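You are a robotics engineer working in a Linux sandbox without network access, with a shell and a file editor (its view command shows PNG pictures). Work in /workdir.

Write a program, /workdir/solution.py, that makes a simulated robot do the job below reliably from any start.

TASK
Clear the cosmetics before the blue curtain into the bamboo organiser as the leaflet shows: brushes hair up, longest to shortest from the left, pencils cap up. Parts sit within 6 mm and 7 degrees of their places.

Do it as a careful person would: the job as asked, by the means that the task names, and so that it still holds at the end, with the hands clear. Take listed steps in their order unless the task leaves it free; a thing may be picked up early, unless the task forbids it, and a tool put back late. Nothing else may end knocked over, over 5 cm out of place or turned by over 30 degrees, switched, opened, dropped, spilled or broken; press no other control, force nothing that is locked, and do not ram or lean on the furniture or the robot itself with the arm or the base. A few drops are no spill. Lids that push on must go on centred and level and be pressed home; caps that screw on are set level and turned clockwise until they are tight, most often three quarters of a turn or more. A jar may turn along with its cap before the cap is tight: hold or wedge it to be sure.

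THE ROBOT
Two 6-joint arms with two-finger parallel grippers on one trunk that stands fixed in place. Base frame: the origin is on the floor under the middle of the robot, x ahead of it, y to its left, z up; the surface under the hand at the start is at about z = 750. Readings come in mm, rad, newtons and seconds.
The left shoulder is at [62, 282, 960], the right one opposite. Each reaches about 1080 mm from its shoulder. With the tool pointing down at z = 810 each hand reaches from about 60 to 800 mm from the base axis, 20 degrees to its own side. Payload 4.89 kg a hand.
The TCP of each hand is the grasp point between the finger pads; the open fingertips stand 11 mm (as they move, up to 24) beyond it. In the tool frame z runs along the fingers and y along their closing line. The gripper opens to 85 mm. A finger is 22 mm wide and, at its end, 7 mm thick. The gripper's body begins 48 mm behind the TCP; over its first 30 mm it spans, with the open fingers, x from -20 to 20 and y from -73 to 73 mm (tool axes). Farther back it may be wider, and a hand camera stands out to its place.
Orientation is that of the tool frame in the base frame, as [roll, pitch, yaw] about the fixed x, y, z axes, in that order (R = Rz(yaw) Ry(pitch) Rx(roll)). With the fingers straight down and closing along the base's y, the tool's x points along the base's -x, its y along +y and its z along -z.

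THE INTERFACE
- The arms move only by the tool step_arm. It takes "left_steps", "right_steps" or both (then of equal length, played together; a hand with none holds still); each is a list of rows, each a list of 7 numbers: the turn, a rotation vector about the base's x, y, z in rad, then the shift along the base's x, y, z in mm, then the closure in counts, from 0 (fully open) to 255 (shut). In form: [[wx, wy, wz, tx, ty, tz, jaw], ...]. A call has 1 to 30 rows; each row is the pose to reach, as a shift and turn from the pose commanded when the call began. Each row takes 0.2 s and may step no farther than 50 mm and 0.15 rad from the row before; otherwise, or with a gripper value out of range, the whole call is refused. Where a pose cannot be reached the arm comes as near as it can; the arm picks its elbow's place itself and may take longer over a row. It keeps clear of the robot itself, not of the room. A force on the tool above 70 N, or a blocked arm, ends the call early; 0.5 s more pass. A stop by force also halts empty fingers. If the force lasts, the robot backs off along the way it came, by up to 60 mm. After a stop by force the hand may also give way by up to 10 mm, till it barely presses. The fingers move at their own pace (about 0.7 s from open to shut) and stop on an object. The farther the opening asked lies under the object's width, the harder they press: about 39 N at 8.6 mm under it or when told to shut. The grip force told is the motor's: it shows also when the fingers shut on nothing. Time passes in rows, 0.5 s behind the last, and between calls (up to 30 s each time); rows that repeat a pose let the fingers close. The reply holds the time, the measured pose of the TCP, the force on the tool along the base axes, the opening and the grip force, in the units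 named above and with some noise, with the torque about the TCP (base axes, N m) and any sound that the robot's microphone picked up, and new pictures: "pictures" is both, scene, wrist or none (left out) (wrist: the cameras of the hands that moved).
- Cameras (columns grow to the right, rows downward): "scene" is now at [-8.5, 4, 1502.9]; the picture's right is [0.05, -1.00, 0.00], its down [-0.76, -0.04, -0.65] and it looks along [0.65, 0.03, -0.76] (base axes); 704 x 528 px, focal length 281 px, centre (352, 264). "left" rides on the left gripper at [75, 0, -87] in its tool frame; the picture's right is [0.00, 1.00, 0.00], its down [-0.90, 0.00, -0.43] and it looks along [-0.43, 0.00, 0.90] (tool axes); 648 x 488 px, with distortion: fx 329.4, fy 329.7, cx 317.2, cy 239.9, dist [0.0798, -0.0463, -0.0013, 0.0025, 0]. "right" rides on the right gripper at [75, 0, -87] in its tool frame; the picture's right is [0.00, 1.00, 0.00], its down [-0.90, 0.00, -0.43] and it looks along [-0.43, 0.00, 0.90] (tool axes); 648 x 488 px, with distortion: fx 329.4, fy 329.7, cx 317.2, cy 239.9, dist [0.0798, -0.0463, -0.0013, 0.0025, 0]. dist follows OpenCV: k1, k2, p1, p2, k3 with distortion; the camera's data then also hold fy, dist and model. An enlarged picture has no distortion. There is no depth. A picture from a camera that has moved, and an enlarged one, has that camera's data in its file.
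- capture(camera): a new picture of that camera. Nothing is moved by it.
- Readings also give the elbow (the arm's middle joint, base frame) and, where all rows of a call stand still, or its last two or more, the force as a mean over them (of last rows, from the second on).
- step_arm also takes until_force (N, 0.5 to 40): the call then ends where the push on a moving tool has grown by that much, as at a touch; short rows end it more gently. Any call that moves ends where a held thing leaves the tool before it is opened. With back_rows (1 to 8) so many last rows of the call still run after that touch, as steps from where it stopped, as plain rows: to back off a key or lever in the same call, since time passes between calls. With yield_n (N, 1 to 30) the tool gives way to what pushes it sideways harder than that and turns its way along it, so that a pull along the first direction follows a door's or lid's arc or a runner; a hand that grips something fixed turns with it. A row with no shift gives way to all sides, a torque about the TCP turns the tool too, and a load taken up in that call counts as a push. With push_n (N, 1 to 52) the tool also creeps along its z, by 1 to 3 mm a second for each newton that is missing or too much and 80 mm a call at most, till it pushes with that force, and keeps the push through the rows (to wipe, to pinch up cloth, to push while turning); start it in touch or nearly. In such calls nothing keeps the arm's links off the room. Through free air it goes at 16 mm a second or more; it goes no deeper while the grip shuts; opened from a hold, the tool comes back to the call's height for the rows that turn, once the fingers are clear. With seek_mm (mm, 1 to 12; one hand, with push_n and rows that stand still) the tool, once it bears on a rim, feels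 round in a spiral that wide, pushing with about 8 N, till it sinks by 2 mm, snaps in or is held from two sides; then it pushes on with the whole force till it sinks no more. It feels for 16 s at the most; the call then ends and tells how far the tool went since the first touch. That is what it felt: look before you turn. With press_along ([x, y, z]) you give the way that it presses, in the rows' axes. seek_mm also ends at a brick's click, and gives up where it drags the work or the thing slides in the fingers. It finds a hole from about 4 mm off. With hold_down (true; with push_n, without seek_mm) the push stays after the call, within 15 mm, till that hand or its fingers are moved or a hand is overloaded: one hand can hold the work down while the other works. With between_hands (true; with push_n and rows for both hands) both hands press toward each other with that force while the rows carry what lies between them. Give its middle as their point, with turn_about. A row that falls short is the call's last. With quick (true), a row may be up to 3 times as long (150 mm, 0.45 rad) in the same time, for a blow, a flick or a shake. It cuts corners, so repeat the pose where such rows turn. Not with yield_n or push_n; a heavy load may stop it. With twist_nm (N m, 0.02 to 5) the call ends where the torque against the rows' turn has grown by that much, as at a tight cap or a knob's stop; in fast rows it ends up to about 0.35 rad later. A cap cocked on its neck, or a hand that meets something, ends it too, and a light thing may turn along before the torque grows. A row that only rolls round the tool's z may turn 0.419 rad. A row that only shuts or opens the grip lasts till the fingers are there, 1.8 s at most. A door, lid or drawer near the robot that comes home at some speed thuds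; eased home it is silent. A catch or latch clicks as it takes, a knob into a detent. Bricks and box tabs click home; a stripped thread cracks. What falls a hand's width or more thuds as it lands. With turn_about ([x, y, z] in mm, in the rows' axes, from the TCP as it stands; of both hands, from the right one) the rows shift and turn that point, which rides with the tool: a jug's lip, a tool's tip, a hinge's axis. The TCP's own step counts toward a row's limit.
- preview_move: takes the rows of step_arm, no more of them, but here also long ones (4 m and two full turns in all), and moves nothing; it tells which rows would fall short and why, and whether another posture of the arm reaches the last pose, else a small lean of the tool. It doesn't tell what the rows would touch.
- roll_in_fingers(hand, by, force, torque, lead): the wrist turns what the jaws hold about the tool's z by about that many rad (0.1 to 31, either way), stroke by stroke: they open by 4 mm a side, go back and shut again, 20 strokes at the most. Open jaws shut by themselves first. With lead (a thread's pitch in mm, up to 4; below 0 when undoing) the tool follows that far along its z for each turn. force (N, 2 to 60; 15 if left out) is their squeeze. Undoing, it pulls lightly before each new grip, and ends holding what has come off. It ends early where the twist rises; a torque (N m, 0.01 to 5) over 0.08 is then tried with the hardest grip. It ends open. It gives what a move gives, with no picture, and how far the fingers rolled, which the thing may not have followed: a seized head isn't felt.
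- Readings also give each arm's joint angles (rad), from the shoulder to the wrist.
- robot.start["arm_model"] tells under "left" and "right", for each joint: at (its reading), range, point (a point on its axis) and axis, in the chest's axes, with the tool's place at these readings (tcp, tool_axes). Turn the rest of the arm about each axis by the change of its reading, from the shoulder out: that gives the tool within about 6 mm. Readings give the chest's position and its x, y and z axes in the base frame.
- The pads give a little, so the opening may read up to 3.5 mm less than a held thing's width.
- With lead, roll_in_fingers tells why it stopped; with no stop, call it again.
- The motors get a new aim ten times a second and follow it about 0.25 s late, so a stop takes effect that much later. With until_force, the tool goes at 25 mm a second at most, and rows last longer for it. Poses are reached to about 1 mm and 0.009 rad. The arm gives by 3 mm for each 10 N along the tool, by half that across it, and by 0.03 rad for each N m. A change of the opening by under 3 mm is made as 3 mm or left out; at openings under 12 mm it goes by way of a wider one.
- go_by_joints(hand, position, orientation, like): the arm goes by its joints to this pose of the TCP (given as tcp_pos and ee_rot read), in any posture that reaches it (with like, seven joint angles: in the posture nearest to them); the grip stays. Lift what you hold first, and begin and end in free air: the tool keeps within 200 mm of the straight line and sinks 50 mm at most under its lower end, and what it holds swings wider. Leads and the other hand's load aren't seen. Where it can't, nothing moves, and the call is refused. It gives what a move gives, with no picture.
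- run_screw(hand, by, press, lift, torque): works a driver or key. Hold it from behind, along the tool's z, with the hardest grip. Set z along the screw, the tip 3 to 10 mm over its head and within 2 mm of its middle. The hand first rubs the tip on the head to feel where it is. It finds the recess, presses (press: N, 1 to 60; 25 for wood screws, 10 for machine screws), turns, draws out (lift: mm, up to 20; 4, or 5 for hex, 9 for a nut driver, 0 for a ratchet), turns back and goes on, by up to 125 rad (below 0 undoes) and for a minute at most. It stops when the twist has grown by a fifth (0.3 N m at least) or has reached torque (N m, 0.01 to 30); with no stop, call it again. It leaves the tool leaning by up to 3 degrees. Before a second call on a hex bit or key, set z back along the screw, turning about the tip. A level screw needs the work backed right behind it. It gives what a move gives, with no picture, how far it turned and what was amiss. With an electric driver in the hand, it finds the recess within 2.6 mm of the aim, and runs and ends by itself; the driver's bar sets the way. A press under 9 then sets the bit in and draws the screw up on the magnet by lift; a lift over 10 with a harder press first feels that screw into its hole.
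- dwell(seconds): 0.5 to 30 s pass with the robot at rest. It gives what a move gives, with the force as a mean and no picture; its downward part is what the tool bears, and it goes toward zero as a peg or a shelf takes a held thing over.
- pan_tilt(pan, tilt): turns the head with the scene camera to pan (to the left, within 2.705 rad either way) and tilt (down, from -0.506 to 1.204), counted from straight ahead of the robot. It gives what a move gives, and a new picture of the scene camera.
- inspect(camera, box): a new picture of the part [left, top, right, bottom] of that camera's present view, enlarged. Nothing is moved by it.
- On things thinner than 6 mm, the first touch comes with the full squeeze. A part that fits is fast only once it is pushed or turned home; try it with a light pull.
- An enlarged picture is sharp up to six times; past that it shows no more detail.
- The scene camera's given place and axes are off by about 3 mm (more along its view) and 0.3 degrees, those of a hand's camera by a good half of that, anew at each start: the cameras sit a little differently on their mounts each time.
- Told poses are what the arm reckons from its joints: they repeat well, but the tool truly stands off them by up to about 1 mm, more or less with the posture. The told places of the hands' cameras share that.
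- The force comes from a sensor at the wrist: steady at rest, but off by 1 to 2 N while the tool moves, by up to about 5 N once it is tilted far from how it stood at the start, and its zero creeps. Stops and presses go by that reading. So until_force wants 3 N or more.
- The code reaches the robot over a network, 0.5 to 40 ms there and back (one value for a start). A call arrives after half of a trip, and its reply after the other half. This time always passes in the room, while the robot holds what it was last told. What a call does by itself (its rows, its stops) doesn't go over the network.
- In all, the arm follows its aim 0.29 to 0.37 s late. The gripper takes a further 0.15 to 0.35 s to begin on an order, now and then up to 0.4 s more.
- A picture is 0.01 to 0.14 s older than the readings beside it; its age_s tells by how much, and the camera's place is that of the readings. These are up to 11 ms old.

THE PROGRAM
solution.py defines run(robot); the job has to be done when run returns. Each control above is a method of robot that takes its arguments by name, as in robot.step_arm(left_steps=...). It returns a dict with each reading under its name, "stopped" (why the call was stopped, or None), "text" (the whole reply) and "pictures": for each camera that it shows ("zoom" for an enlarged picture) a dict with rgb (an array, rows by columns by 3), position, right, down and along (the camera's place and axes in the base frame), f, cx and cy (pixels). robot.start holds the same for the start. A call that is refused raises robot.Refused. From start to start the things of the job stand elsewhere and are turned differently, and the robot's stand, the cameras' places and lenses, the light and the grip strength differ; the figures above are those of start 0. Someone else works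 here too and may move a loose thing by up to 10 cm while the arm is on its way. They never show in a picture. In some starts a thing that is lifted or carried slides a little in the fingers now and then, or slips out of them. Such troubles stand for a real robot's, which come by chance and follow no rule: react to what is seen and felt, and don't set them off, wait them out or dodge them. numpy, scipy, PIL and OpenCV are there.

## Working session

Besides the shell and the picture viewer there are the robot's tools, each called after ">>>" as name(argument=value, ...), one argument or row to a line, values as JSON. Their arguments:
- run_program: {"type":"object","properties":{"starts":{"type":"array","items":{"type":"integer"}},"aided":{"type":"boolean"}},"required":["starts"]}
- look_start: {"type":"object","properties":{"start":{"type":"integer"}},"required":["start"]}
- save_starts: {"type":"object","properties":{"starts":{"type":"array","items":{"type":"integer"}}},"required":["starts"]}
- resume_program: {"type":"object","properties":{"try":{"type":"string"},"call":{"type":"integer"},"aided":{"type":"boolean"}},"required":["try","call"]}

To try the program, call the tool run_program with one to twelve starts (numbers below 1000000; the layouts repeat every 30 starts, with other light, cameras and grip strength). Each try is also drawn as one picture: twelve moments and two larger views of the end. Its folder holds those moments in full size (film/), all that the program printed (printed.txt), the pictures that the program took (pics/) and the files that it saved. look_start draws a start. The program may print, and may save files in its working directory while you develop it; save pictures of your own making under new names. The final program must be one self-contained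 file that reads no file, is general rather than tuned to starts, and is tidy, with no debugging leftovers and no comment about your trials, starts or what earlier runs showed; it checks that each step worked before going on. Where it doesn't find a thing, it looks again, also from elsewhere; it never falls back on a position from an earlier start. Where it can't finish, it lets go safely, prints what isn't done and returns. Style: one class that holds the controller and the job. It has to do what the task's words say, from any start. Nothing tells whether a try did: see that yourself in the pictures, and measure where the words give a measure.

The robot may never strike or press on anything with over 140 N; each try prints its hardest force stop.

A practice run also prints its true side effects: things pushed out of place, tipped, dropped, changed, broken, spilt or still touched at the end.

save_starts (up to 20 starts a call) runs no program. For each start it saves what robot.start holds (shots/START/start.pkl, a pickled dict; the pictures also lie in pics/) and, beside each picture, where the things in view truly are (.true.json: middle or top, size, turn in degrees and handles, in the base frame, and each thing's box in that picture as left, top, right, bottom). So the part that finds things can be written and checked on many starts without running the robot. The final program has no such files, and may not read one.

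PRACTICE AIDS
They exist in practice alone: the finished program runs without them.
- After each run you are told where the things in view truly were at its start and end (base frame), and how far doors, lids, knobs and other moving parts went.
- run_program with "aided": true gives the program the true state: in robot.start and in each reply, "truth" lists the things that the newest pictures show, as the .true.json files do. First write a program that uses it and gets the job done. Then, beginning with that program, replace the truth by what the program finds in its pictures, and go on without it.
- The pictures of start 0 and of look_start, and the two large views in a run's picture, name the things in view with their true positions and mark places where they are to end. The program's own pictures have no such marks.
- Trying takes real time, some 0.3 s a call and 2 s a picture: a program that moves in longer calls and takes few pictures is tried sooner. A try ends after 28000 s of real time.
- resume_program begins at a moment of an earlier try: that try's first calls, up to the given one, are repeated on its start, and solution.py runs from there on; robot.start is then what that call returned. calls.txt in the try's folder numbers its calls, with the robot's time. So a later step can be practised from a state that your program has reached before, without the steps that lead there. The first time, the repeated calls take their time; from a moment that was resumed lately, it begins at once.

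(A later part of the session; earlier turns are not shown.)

```bash
cd /workdir && cat src/cb_organiser.py src/d_body.py src/e_plan.py
```

```text
# ---------------------------------------------------------------- seeing the organiser

def find_bamboo(view):
    """The organiser's rough pose, from where its colour fills its shape, or None."""
    red, green, blue = cv2.split(view.log)
    wood = ((red - blue > 0.42) & (green - blue > 0.25) & (red > green) & (red > 4.3))
    wood = cv2.GaussianBlur(wood.astype(np.float32), (0, 0), 1)
    inside = np.array([(x, y, top) for low, high, top in TIERS
                       for x in np.linspace(low[0] + 5, high[0] - 5, 3)
                       for y in np.linspace(low[1] + 5, high[1] - 5, 7)])
    around = np.array([(x, y, z) for x, z in ((-110, TABLE), (114, 816)) for y in range(-160, 161, 20)]
                      + [(x, y, TABLE + 20 * (y > 0)) for x in range(-90, 1, 10) for y in (-182, 182)])
    best, spans = np.array([600.0, 300.0, 0.0]), np.array([300, 400, 0.3])
    for counts in (41, 55, 5), (13, 13, 13), (9, 9, 9):
        trials = best + np.array(list(itertools.product(*map(np.linspace, -spans, spans, counts))))
        poses = flat_poses(trials)
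        scores = (sample(wood, project(view, carry(poses, inside))).mean(1)
                  - 0.7 * sample(wood, project(view, carry(poses, around))).mean(1))
        best, spans = trials[scores.argmax()], spans * 2.6 / (np.array(counts) - 1)
    return poses[scores.argmax()] if scores.max() > 0.35 else None


def organiser_edges(eye):
    """Points on the organiser's edges for an eye in its frame, and the way to the lighter side."""
    angles = np.linspace(0, 2 * np.pi, 24, endpoint=False)
    outward = np.column_stack([np.cos(angles), np.sin(angles), 0 * angles])
    holes = [spec['hole'] for spec in THINGS.values() if spec['hole'][2] > TIERS[0][2]]
    points = [(x, y, rim - 1) + radius * outward for x, y, rim, radius in holes]
    ways = [outward] * len(holes)
    for (low, high, top), axis, sign in itertools.product(TIERS, (0, 1), (-1, 1)):
        edge = (low if sign < 0 else high)[axis]
        if sign * edge == (100, 170)[axis]:
            line = np.linspace((*low, top), (*high, top), int(high[1 - axis] - low[1 - axis]) // 6)[1:-1]
            line[:, axis] = edge
            if sign * (eye[axis] - edge) > 0:
                line[:, 2] = TABLE
            points.append(line)
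            ways.append(np.tile(-sign * np.eye(3)[axis], (len(line), 1)))
    return np.concatenate(points), np.concatenate(ways)


def match_edges(view, site, reach):
    """Pairs the organiser's edge points with the steps to light that lie within reach of them."""
    points, ways = organiser_edges(carry(np.linalg.inv(site), view.eye))
    offsets = np.linspace(-reach, reach, 61)
    lines = carry(site, points[:, None] + offsets[:, None] * ways[:, None])
    pixels = project(view, lines)
    run = pixels[:, -1] - pixels[:, 0]
    reds = np.exp(sample(view.log[..., 0], pixels) / 2)
    slopes = np.gradient(reds, offsets, axis=1) / reds.mean(1, keepdims=True)
    slopes /= np.maximum(np.linalg.norm(run, axis=1) / reach / 2, 0.5)[:, None]
    peaks, rows = slopes.argmax(1), np.arange(len(points))
    shown = (sample(view.free, pixels) > 0.99).all(1)
    found = shown & (slopes[rows, peaks] > 0.035) & (peaks > 0) & (peaks < 60)
    tangents = np.cross(UP, ways)
    along = unit(project(view, carry(site, points + tangents)) - project(view, carry(site, points)))
    across = along[:, ::-1] * (1, -1) * (np.linalg.norm(lines[:, 30] - view.eye, axis=1) / view.fx)[:, None]
    return SimpleNamespace(points=points[found], pixels=pixels[rows, peaks][found],
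                           across=across[found], shown=shown.sum())


def fit_organiser(views, site, site_spread, mount_spread, reaches):
    """Fits the organiser's pose and the camera's mount; the spreads tell how far each may be off.

    Returns both, and the least share of the edges in any view that the fit explains.
    """
    spreads = np.r_[site_spread, np.multiply(mount_spread, (1, 1, 1.6, 0.002, 0.002, 0.002)),
                    np.full(3 * len(views), 0.25 * (len(views) > 1))]

    def state(x):
        change = x * spreads
        cameras = [remounted(view, change[4:10] + np.r_[stray, 0, 0, 0])
                   for view, stray in zip(views, change[10:].reshape(-1, 3))]
        return site @ pose(change[:3], change[3] * UP), change[4:10], cameras

    def misses(x):
        at, _, cameras = state(x)
        return [((project(camera, carry(at, match.points)) - match.pixels) * match.across).sum(1)
                for camera, match in zip(cameras, matches)]

    def residuals(x):
        miss = np.concatenate(misses(x))
        return np.r_[1.5 * miss / (1 + (miss / 0.3) ** 2) ** 0.3, x]

    x = np.zeros(len(spreads))
    for reach in reaches:
        at, _, cameras = state(x)
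        matches = [match_edges(camera, at, reach) for camera in cameras]
        x = least_squares(residuals, x, max_nfev=12).x
    support = min(((np.abs(miss) < 0.7).sum() + 0.3 * max(30 - match.shown, 0)) / max(match.shown, 30)
                  for miss, match in zip(misses(x), matches))
    return *state(x)[:2], support


def organiser_corners(site):
    return carry(site, [(x, y, top) for low, high, top in TIERS for x, y in itertools.product(*zip(low, high))])


# ---------------------------------------------------------------- the robot's body and the room

def fingertip(gap):
    """How far the fingertips stand beyond the TCP."""
    return np.interp(gap, (20, 35, 50, 70, 85), (24.2, 23.3, 21.0, 16.3, 10.8))


def fill(low, high, radius):
    """Balls (x, y, z, radius) that stand in for a box."""
    rows = []
    for a, b in zip(low, high):
        inset = min(0.85 * radius, (b - a) / 2)
        rows.append(np.linspace(a + inset, b - inset, int((b - a - 2 * inset) / radius / 1.5 + 1.9)))
    return np.array([(*centre, radius) for centre in itertools.product(*rows)])


def hand_balls(gap):
    """The gripper at this opening, in the tool frame."""
    g, tip = gap / 2, fingertip(gap)
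    finger = np.concatenate([
        fill((-11, g, tip - 6), (11, g + 7, tip), 2.6),
        fill((-11, g, tip - 37), (11, g + 13, tip - 5), 5),
        fill((-14, g, tip - 58), (14, g + 30, tip - 37), 9),
        fill((-20, 8, -85), (20, g / 3 + 45, tip - 54), 12),
        fill((-14, 35, -100), (14, g / 8 + 66, -50), 13)])
    return np.concatenate([
        finger, finger * (1, -1, 1, 1), fill((-20, -20, -85), (20, 20, -48), 13),
        [(0, 0, z, 39) for z in (-112, -135, -160)], fill((62, -18, -114), (99, 18, -80), 10),
        fill((35, -15, -140), (80, 15, -105), 14), fill((-55, -18, -118), (-34, 18, -81), 10)])


def hand_solids(tool, gap):
    """The room that the fingers and the gripper's body take up."""
    return [solid(tool, (-14, -gap / 2 - 14, -20), (14, gap / 2 + 14, 25)),
            solid(tool, (-20, -75, -90), (20, 75, -25)), solid(tool, (-55, -45, -300), (99, 45, -80))]


def shoulder(side):
    return np.array([60.0, 420.0 if side == 'left' else -420.0, 960.0])


def arm_balls(side, tools):
    """The wrist and forearm for each tool pose, and whether the arm reaches it with ease."""
    sign, root = 1 if side == 'left' else -1, shoulder(side)
    x, z = tools[:, :3, 0], tools[:, :3, 2]
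    wrist = tools[:, :3, 3] - 242 * z
    flat = wrist[:, :2] - root[:2]
    far = np.maximum(np.linalg.norm(flat, axis=1), 128)
    azimuth = np.arctan2(flat[:, 1], flat[:, 0]) + sign * np.arcsin(127 / far)
    out = np.column_stack([np.cos(azimuth), np.sin(azimuth), 0 * azimuth])
    across = np.cross(UP, out)
    link = unit(np.cross(z, across))
    knee = wrist - 100 * link
    ahead, high = ((knee - root) * out).sum(1), knee[:, 2] - root[2]
    span = np.hypot(ahead, high)
    bend = np.arccos(np.clip((span ** 2 + 425 ** 2 - 392 ** 2) / (850 * span), -1, 1))
    lift = (np.arctan2(high, ahead) + bend)[:, None]
    elbow = root + 425 * (np.cos(lift) * out + np.sin(lift) * UP)
    fore = root + ahead[:, None] * out + high[:, None] * UP
    swing = sign * (z * across).sum(1)
    easy = ((ahead > 195) & (span < 805) & (sign * azimuth > -1.08) & (swing > -0.93) & (swing < 0.8)
            & ((x * link).sum(1) < np.cos(0.3)))
    centres = [wrist + 60 * z, wrist + 25 * z, wrist - 18 * z, wrist - 50 * link, knee - 18 * link,
               knee + 60 * sign * across, fore + 18 * sign * across]
    centres += [fore + share * (elbow - fore) for share in np.arange(0.12, 1, 0.12)]
    centres = np.stack(centres, 1)
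    return np.dstack([centres, np.full(centres.shape[:2], 48.0)]), easy


def thing_balls(thing):
    """A thing's shape in its own frame."""
    balls, low = [], 0.0
    for part in thing.parts:
        high, radius = part[0], max(part[1:3])
        size = min(radius, 9.0, (high - low) / 2)
        ring = section(thing, radius)[::4 if radius > 15 else 6] / radius if radius > size else np.zeros((1, 2))
        for s in np.linspace(low + size, high - size, int((high - low) / size / 1.5) + 1):
            here = max(radius_at(thing, s), 1.0)
            balls += [(*(point * (here - min(size, here))), s, min(size, here)) for point in ring]
        low = high
    if thing.nozzle:
        balls += [(x, 0, thing.nozzle[1], 5) for x in np.arange(thing.nozzle[0] - 3, 10, -7)]
    return np.array(balls)


def solid(at, low, high, corner=0.0, margin=0.0):
    """A box in a frame, its upright edges rounded, that is to be kept clear by a margin."""
    half = np.subtract(high, low) / 2
    centre = at @ pose(np.add(high, low) / 2)
    return SimpleNamespace(centre=centre[:3, 3], axes=centre[:3, :3], half=half, corner=corner,
                           margin=margin, reach=np.abs(centre[:3, :3]) @ half + margin)


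def thing_solids(thing, at, margin=1.0):
    solids, low = [], 0.0
    for part in thing.parts:
        high, r_low, r_high = part[:3]
        cuts = np.linspace(0, 1, 2 + (int(abs(r_high - r_low) / 1.3) if thing.lies else 0))
        for a, b in zip(cuts, cuts[1:]):
            r = max(r_low + (r_high - r_low) * a, r_low + (r_high - r_low) * b)
            corner = 2.5 if thing.square and r_low == thing.parts[0][1] else r
            solids.append(solid(at, (-r, -r, low + (high - low) * a), (r, r, low + (high - low) * b),
                                corner, margin))
        low = high
    if thing.nozzle:
        reach, high = thing.nozzle
        solids.append(solid(at, (0, -4, high - 7), (reach, 4, high + 5), 0, margin))
    return solids


def organiser_solids(at):
    return [solid(at, (*low, TABLE), (*high, top), 0, 1.5) for low, high, top in TIERS]


def room_solids(at):
    """Table, curtains, shelf and the leaflet's stand, around where the organiser was found."""
    easel = at @ pose((-62, 0, TABLE), (0, 0.523, 0))
    return [solid(at, (-400, -1200, 500), (600, 800, TABLE)),
            solid(at, (215, -1200, 500), (600, 800, 2000)),
            solid(at, (197, -305, 500), (600, -235, 2000)),
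            solid(at, (107, -100, 500), (283, 76, 2000), 88),
            solid(at, (140, 40, 500), (600, 800, 2000), 0, 4),
            solid(at, (105, -1200, 500), (600, -874, 2000), 0, 4),
            solid(easel, (0, 180, -50), (200, 600, 305), 0, 4)]


def slack(balls, solids, enough=20.0):
    """For each set of balls, its least distance from the solids beyond their margins."""
    flat = balls.reshape(-1, 4)
    least = np.full(len(flat), enough)
    low = (flat[:, :3] - flat[:, 3:]).T.copy() - enough
    high = (flat[:, :3] + flat[:, 3:]).T.copy() + enough
    box_low, box_high = low.min(1), high.max(1)
    for s in solids:
        s_low, s_high = s.centre - s.reach, s.centre + s.reach
        if (s_high < box_low).any() or (s_low > box_high).any():
            continue
        near = np.flatnonzero((low[2] < s_high[2]) & (high[0] > s_low[0]) & (low[0] < s_high[0])
                              & (high[1] > s_low[1]) & (low[1] < s_high[1]))
        local = np.abs((flat[near, :3] - s.centre) @ s.axes) - s.half
        plan = local[:, :2] + s.corner
        side = np.hypot(*np.maximum(plan, 0).T) + np.minimum(plan.max(1), 0) - s.corner
        distance = (np.hypot(np.maximum(side, 0), np.maximum(local[:, 2], 0))
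                    + np.minimum(np.maximum(side, local[:, 2]), 0))
        least[near] = np.minimum(least[near], distance - flat[near, 3] - s.margin)
    return least.reshape(balls.shape[:2]).min(1)


def placed_balls(poses, balls):
    centres = carry(poses, balls[:, :3])
    return np.dstack([centres, np.broadcast_to(balls[:, 3], centres.shape[:2])])


def clearance(side, tools, gap, solids, load=None, lifts=(0,), enough=20.0):
    """The slack of hand, load and arm at each tool pose and these heights above it."""
    tools = np.reshape(tools, (-1, 4, 4))
    poses = np.concatenate([shifted(tools, lift * UP) for lift in lifts])
    arm, easy = arm_balls(side, poses)
    easy = easy.reshape(len(lifts), -1).all(0)
    result = np.full(len(tools), -99.0)
    if easy.any():
        keep = np.tile(easy, len(lifts))
        hand = hand_balls(gap) if load is None else np.concatenate([hand_balls(gap), load])
        balls = np.concatenate([placed_balls(poses[keep], hand), arm[keep]], 1)
        result[easy] = slack(balls, solids, enough).reshape(len(lifts), -1).min(0)
    return result


def to_state(tool):
    """A tool pose as x, y, z, yaw, tilt and roll; near the tool's usual poses these are smooth."""
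    angles = Rotation.from_matrix(tool[:3, :3] * (-1, 1, -1)).as_euler('ZYX')
    return np.r_[tool[:3, 3], angles * (1, -1, 1)]


def to_tools(states):
    tools = np.tile(np.eye(4), (len(states), 1, 1))
    tools[:, :3, :3] = Rotation.from_euler('ZYX', states[:, 3:] * (1, -1, 1)).as_matrix() * (-1, 1, -1)
    tools[:, :3, 3] = states[:, :3]
    return tools


def overhead(side, state, height):
    """A state at another height, drawn in toward the shoulder as far as the arm needs."""
    states = np.tile(state, (8, 1))
    states[:, :2] += 20 * np.arange(8)[:, None] * unit(shoulder(side)[:2] - state[:2])
    states[:, 2] = height
    return states[arm_balls(side, to_tools(states))[1].argmax()]


def crossings(side, ends, tilts):
    """Yields chains of states between two ends: straight, drawn back, and eased to these tilts."""
    tilts = [np.pi] + [tilt for tilt in tilts if tilt < max(abs(end[4]) for end in ends)]
    for tilt, back, share in itertools.product(tilts, (0, 35, 75), (0.5, 0, 1)):
        eased = np.array(ends)
        eased[:, :2] += back * unit(OPEN_AIR - eased[:, :2])
        eased[:, 4] = eased[:, 4].clip(-tilt, tilt)
        first, last = (overhead(side, state, state[2]) for state in eased)
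        via = np.r_[(first + last)[:3] / 2 - (back, 0, 0), (first + share * (last - first))[3:]]
        yield [ends[0], first, via, last, ends[1]]


def trace(states, step, turn):
    """Tool poses along a chain of states, no farther apart than step and turn."""
    legs = []
    for a, b in zip(states, states[1:]):
        count = max(np.linalg.norm(b[:3] - a[:3]) / step, np.linalg.norm(b[3:] - a[3:]) / turn)
        legs.append(np.linspace(a, b, int(np.ceil(count - 1e-6)) + 1)[1:])
    return to_tools(np.concatenate(legs + [np.array(states[-1:])] * (not sum(map(len, legs)))))


# ---------------------------------------------------------------- grips

Move = namedtuple('Move', 'thing grip spot room merit')  # without a spot, it goes to the hole


def girth(thing):
    """The width between the pads where the thing is held."""
    return 2 * max(max(part[1:3]) for part in thing.parts[:-1 if 'brush' in thing.name else None])


def opening(thing, tight=False):
    spare = (6.5 if tight else 10.0) if girth(thing) < 20 else (9.0 if tight else 14.0)
    return float(np.clip(girth(thing) + spare, 13.0, 85.0))


def look_height(thing):
    """How far above its grip the hand stands for the last look at a thing."""
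    return 100 if thing.length > 100 and not thing.lies else 70


def carry_height(thing):
    """How high a thing is carried: low, but a jar so that it would fall clear of the fingers."""
    return 20 if thing.lies or thing.length > 100 else 36


def drawn_back(thing, tools):
    """The tool poses at which the fingers are clear of a thing that they have let go of."""
    return tools @ pose((0, 0, -35 - (girth(thing) / 2 if thing.length > 70 else 15)))


def grip_options(thing, at, to_stand):
    """Tool poses that hold a resting thing, and a cost for each.

    A lying thing that is to be stood up is taken with the fingers slanting toward its foot, so
    that they still slant downward once it is upright.
    """
    tools, costs = [], []
    low, high = thing.grip
    if thing.lies:
        way = heading(thing, at)
        if to_stand:
            best = low + 4
            choices = itertools.product(np.arange(low, high + 1, 4), [way],
                                        [(tilt, 0) for tilt in (-0.5, -0.36, -0.66, -0.83, -1.0)])
        else:
            best = 0.54 * thing.length
            span = (6, thing.length - 6) if thing.seam else (0.26 * thing.length, high + 6)
            leans = [(tilt, 0) for tilt in (0, -0.15, 0.15, -0.3, 0.3)]
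            if thing.rest[0] > 4:
                leans += itertools.product((0, -0.15, 0.15), (-0.12, 0.12))
            choices = itertools.product(np.linspace(*span, 13), (way, way + np.pi), leans)
        for s, yaw, (tilt, roll) in choices:
            point = carry(at, (0, 0, s))
            corner = 11 * abs(np.sin(tilt)) + 15 * abs(roll)  # of the fingertips, under their middle
            depth = min(16, (point[2] - TABLE - 0.7 - corner) / np.cos(tilt))
            tools.append(tool_pose(point, yaw, tilt) @ pose(turn=(roll, 0, 0))
                         @ pose((0, 0, depth - fingertip(girth(thing)))))
            costs.append(0.06 * abs(s - best) + 5 * abs(tilt + 0.5 * to_stand) + 20 * abs(roll))
    else:
        tall = thing.length > 100
        way = heading(thing, at) if thing.square else 0.0
        yaws = way + np.arange(0, 2 * np.pi, np.pi / (2 if thing.square else 18))
        tilts = (1.05, 1.25) if tall else (0, 0.25, 0.5, 0.75, -0.25, 0.95, -0.5)
        for s, yaw, tilt in itertools.product((low, high), yaws, tilts):
            tools.append(tool_pose(carry(at, (0, 0, s)), yaw, tilt) @ pose((0, 0, -6 * tall)))
            costs.append(0.05 * (s - low) + 3 * abs(tilt - tilts[0]) + 0.6 * abs(wrap(yaw)))
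    return np.array(tools), np.array(costs)
```

```bash
cd /workdir && cat src/g_class.py src/h_planner.py src/i_move.py
```

```text
# ---------------------------------------------------------------- the job

class Tidier:
    """Holds the controller, what is known of the table, and the steps of the job."""

    def __init__(self, robot):
        self.robot = robot
        self.readings = dict(robot.start)
        self.things = [Thing(name) for name in THINGS]
        self.gap = {'left': 85.0, 'right': 85.0}
        self.mount = {'left': np.zeros(6), 'right': np.zeros(6), 'scene': np.zeros(6)}
        self.home = None  # where the organiser was first found; the room is laid out from it
        self.site = None  # where the organiser is now
        self.site_known = False
        self.head = None  # the head camera's whole view
        self.failed = {'left': [], 'right': []}  # tool poses of grips that did not work
        self.doubtful = True  # whether something has left the place where it was known

    def loose(self):
        return [thing for thing in self.things if thing.pose is not None and not thing.stowed]

    def missing(self):
        return [thing for thing in self.things if thing.pose is None and thing.held is None]

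    def move_site(self, site):
        """Notes a new place of the organiser, and with it of what stands in it."""
        for thing in self.things:
            if thing.stowed:
                thing.pose = site @ np.linalg.inv(self.site) @ thing.pose
        self.site = site

    def in_hole(self, thing):
        return thing.pose is not None and near(thing.pose, self.seat(thing), 10, np.pi)

    def lose(self, thing):
        thing.pose, thing.held, thing.stowed, thing.measured = None, None, False, False
        self.doubtful = True

    # ------------------------------------------------------------ planning

    def obstacles(self, *but):
        if self.home is None:
            return []
        solids = room_solids(self.home) + organiser_solids(self.site)
        for thing in self.things:
            if thing.pose is not None and thing not in but:
                solids += thing_solids(thing, thing.pose, 2.0 if thing.stowed else 1.0)
        return solids

    def seat(self, thing):
        """The thing's pose in its hole."""
        return self.site @ pose((*thing.hole[:2], FLOOR)) @ pose(*thing.slant)

    def grips(self, side, thing, at, to_stand, solids):
        """The grips that this hand can reach freely, best first."""
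        tools, costs = grip_options(thing, at, to_stand)
        failures = sum(near(tools, tool, 30, 0.35) for tool in self.failed[side])
        costs += np.where(failures < 2, 2.0 * failures, np.inf)
        own = [] if thing.lies else thing_solids(thing, at, -1.0)
        found = []
        for tight in (False, True):
            gap = opening(thing, tight)
            room = clearance(side, tools, gap, solids[1:], lifts=(0, 9, 25, 50, look_height(thing)), enough=8.0)
            room[clearance(side, tools, gap, solids[:1] + own, lifts=(1, 25, 50, 75), enough=1.0) < 0] = -99
            found += [SimpleNamespace(side=side, to_stand=to_stand, index=k, tool=tools[k], gap=gap,
                                      room=room[k], merit=min(room[k], 6) - costs[k] - 2.5 * tight)
                      for k in np.flatnonzero((room >= 0) & np.isfinite(costs))]
            if found and max(grip.room for grip in found) > 3:
                break
        return sorted(found, key=lambda grip: -grip.merit)

    def seating(self, thing, held, solids):
        """The best tool pose that has the held thing in its hole, and the slack there."""
        count = thing.turns or 36
        tools = np.array([self.seat(thing) @ spin(2 * np.pi * k / count) @ np.linalg.inv(held)
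                          for k in range(count)])
        room = clearance('left', tools, opening(thing, True), solids,
                         lifts=(0, thing.depth / 2, thing.depth + 12), enough=8.0)
        room[~arm_balls('left', drawn_back(thing, tools))[1]] = -99
        yaws = np.arctan2(-tools[:, 0, 1], tools[:, 1, 1])
        best = np.argmax(np.minimum(room, 6) - 1.5 * np.abs(yaws) - 50 * (room < 0))
        return tools[best], room[best]

    def plan_stow(self, thing, at, solids):
        """The left hand's best move that takes a thing resting at a pose straight to its hole."""
        best = None
        for grip in self.grips('left', thing, at, True, solids):
            if best and grip.merit <= best.merit:
                break
            room = self.seating(thing, np.linalg.inv(grip.tool) @ at, solids)[1]
            merit = grip.merit + 0.7 * (min(room, 5) - 5) - 6 * (min(grip.room, room) < SNUG)
            if room >= 0 and (not best or merit > best.merit):
                best = Move(thing, grip, None, min(grip.room, room), merit)
        return best

    def free_spots(self, thing, at, solids):
        """Poses on the clear front of the table for a thing taken up at a pose, best first."""
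        yaws = np.arange(0, 2 * np.pi, np.pi / 6)
        grid = np.array(list(itertools.product(range(-90, 91, 20), range(-620, -219, 25), yaws)))
        places = carry(self.home, grid * (1, 1, 0))
        turned = {yaw: resting_pose(thing, 0, 0, yaw) for yaw in yaws}
        spots = np.array([shifted(turned[yaw], place) for place, yaw in zip(places, grid[:, 2])])
        balls = placed_balls(spots, thing_balls(thing)[::1 if thing.lies else 3])
        edge = (balls[..., 0] - balls[..., 3]).min(1) - carry(self.home, (-128, 0, 0))[0]
        room = np.minimum(slack(balls, solids[1:], 35.0), edge - 8)
        costs = np.hypot(grid[:, 0] + 20, grid[:, 1] + 330) / 8 - room
        costs += 3 * np.abs(wrap(grid[:, 2] - heading(thing, at)))
        return [spots[k] for k in np.argsort(costs, kind='stable') if room[k] > 8]

    def obstacles_then(self, thing):
        """The obstacles as they will be when it is this thing's turn."""
        earlier = [other for other in self.things[:self.things.index(thing)] if not other.stowed]
        return self.obstacles(thing, *earlier) + [
            part for other in earlier for part in thing_solids(other, self.seat(other), 2.0)]

    def ferry_grips(self, thing, solids):
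        """The grips of both hands for carrying a thing as it rests, best first."""
        grips = [grip for side in SIDES for grip in self.grips(side, thing, thing.pose, False, solids)]
        return sorted(grips, key=lambda grip: (grip.room < SNUG, -grip.merit - 2 * (grip.side == 'left')))

    def plan_ferry(self, thing, spared=()):
        """A move to a spot, clear of the spared room, from where the left hand can stow the thing."""
        solids, later, onward, best = self.obstacles(thing), self.obstacles_then(thing), {}, None
        grips = self.ferry_grips(thing, solids)
        spots = self.free_spots(thing, thing.pose, solids + list(spared)) if grips else []
        for grip in grips[:40] if spots else []:
            puts = np.array(spots) @ np.linalg.inv(thing.pose) @ grip.tool
            for k in self.open_spots(grip, puts, solids):
                key = np.round(spots[k] if thing.lies or thing.turns else spots[k][:, 3], 2).tobytes()
                if key not in onward and len(onward) < 150:
                    onward[key] = self.plan_stow(thing, spots[k], later)
                then = onward.get(key)
                if then and (not best or then.merit + grip.merit > best.merit):
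                    best = Move(thing, grip, spots[k], min(grip.room, then.room), then.merit + grip.merit)
                if then and then.merit > GOOD_GRIP:
                    return best
        return best

    @staticmethod
    def open_spots(grip, puts, solids):
        """Yields the indices of the tool poses at which this grip can let go."""
        for first in range(0, len(puts), 100):
            room = clearance(grip.side, puts[first:first + 100], grip.gap, solids[1:],
                             lifts=(0, 25, 60), enough=8.0)
            yield from first + np.flatnonzero(room > 5)

    def easy_grip(self, thing, solids):
        return next((grip for grip in self.ferry_grips(thing, solids) if grip.room >= SNUG), None)

    def blockers(self, thing):
        """Yields the least groups of neighbours that keep the hand off a thing, each with a grip."""
        shape = placed_balls(thing.pose[None], thing_balls(thing))
        others = sorted((other for other in self.loose() if other is not thing),
                        key=lambda other: slack(shape, thing_solids(other, other.pose), 150.0)[0])
        enough = []
        for count in range(1, 5):
            for group in itertools.combinations(others[:5], count):
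                if not any(smaller <= set(group) for smaller in enough):
                    grip = self.easy_grip(thing, self.obstacles(thing, *group))
                    if grip:
                        enough.append(set(group))
                        yield group, grip

    def plan_clearing(self, thing, spared=(), depth=2):
        """The next move that gets a thing to a free spot: it, or first what is in its way."""
        if depth and not self.easy_grip(thing, self.obstacles(thing)):
            for group, grip in self.blockers(thing):
                room = [*spared, *hand_solids(grip.tool, grip.gap)]
                for deeper, other in itertools.product(range(depth), group):
                    aside = self.plan_clearing(other, room, deeper)
                    if aside and aside.grip.room >= SNUG:
                        return aside
        return self.plan_ferry(thing, spared)

    def next_move(self, thing):
        """What to lift next so that this thing gets stowed, or None."""
        direct = self.plan_stow(thing, thing.pose, self.obstacles(thing))
        if not direct or direct.room < SNUG:
            move = self.plan_clearing(thing)
            if not direct or move and (move.thing is not thing or move.room > direct.room + 1):
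                return move
        fixed = self.obstacles(*self.loose())
        filled = fixed + thing_solids(thing, self.seat(thing), 2.0)
        for other in self.loose():  # none may be shut in once this thing stands in its hole
            if (other is not thing and np.linalg.norm(middle(other) - self.seat(thing)[:3, 3]) < 250
                    and not self.easy_grip(other, filled) and self.ferry_grips(other, fixed)):
                return self.plan_clearing(other) or direct
        return direct

    def route(self, side, start, goal, gaps, load=None):
        """A clear chain of states from start to goal: up, across and down. Loads travel low.

        gaps holds the fingers' opening at the start and at the goal.
        """
        ends, best = [to_state(start), to_state(goal)], (0.0, None)
        for state in ends:
            outward = np.arctan2(*(state[:2] - shoulder(side)[:2])[::-1])
            state[3] = outward + wrap(state[3] - outward)
        level, spare = (ends[0][2] + carry_height(load), 15) if load else (CRUISE, 0)
        solids, balls = self.obstacles(load), load and placed_balls(load.held[None], thing_balls(load))[0]

        def room(states, gap, step=15):
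            return clearance(side, trace(states, step, 0.07), gap, solids, balls, enough=12.0).min()

        for rise in (0, 25, 55, 90, 140, 200) + (-40, -80) * (load is None):
            overs = [overhead(side, end, max(end[2] + spare, level + rise)) for end in ends]
            if all(room([end, over], gap, 10) >= min(room([end], gap), 2) - 3
                   for end, over, gap in zip(ends, overs, gaps)):
                for across in crossings(side, overs, (0.85, 0.4) if load is None else (0.85,)):
                    least = room(across, gaps[1])
                    if least > best[0]:
                        best = least, [ends[0], *across, ends[1]]
                    if least >= 10:
                        return best[1]
        return best[1]

    # ------------------------------------------------------------ moving

    def tool(self, side):
        """The measured pose of a hand."""
        matrix = pose(self.readings[side + '_tcp_pos'])
        matrix[:3, :3] = Rotation.from_euler('xyz', self.readings[side + '_ee_rot']).as_matrix()
        return matrix

    def play(self, side, tools, gaps=None, **options):
        """Sends the hand through these poses. Returns whether nothing stopped it."""
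        gaps = np.broadcast_to(self.gap[side] if gaps is None else gaps, len(tools))
        counts = np.interp(gaps, (0, 5.5, 12, 18.8, 34.8, 52, 68.8, 85),
                           (255, 238, 220, 199, 150, 100, 50, 0))
        for first in range(0, len(tools), 23):  # so few rows turn by less than half a turn
            now, part = self.tool(side), slice(first, first + 23)
            if not near(now, tools[first], 49, 0.148):
                return False
            turns = Rotation.from_matrix(tools[part, :3, :3] @ now[:3, :3].T).as_rotvec()
            rows = np.column_stack([turns, tools[part, :3, 3] - now[:3, 3], counts[part]])
            self.readings.update(self.robot.step_arm(**{side + '_steps': rows.tolist()}, **options))
            self.gap[side] = float(gaps[part][-1])
            if self.readings['stopped']:
                self.doubtful |= 'until_force' not in options
                return False
        return True

    def glide(self, side, *goals, step=40.0, gap=None, **options):
        """Moves straight through nearby poses. Returns whether the last one was reached."""
        states = [to_state(self.tool(side))]
        for goal in goals:
            states.append(to_state(goal))
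            states[-1][3] = states[-2][3] + wrap(states[-1][3] - states[-2][3])
        return self.play(side, trace(states, step, 0.12), gap, **options) and self.is_at(side, goals[-1])

    def is_at(self, side, goal):
        return near(self.tool(side), goal, 5, 0.05)

    def set_gap(self, side, gap):
        self.play(side, self.tool(side)[None], gap)

    def feel_down(self, side, goal, step, force=3.0):
        """Creeps toward a pose. Returns whether something was touched on the way."""
        return not self.glide(side, goal, step=step, until_force=force)

    def fly(self, side, goal, load=None, gap=None):
        """Goes to a pose by a clear route, with a thing in the hand or without."""
        gaps = self.readings[side + '_grip_width'], gap or self.readings[side + '_grip_width']
        chain = self.route(side, self.tool(side), goal, gaps, load)
        if chain is None:
            return False
        pace = (42, 0.125) if load is None else (30, 0.11) if load.lies else (15, 0.08)
        up = trace(chain[:2], *pace)
        narrowing = up[-1:] if gaps[1] < gaps[0] - 4 else up[:0]
        on = np.concatenate([narrowing, trace(chain[1:-1], *pace), trace(chain[-2:], min(pace[0], 30), 0.11), [goal]])
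        gaps = [self.gap[side]] * len(up) + [gap or self.gap[side]] * len(on)
        return self.play(side, np.concatenate([up, on]), gaps) and self.is_at(side, goal)

    def park(self, *sides):
        """Takes hands out of the head camera's view and the other arm's way."""
        goals = {side: tool_pose(PARKED[side], 0) for side in sides}
        return all([self.is_at(side, goal) or self.fly(side, goal) for side, goal in goals.items()])

    def travel(self, side, goal, load=None, gap=None):
        """Goes to a pose once the other hand is out of the way."""
        return self.park(OTHER[side]) and self.fly(side, goal, load, gap)
```

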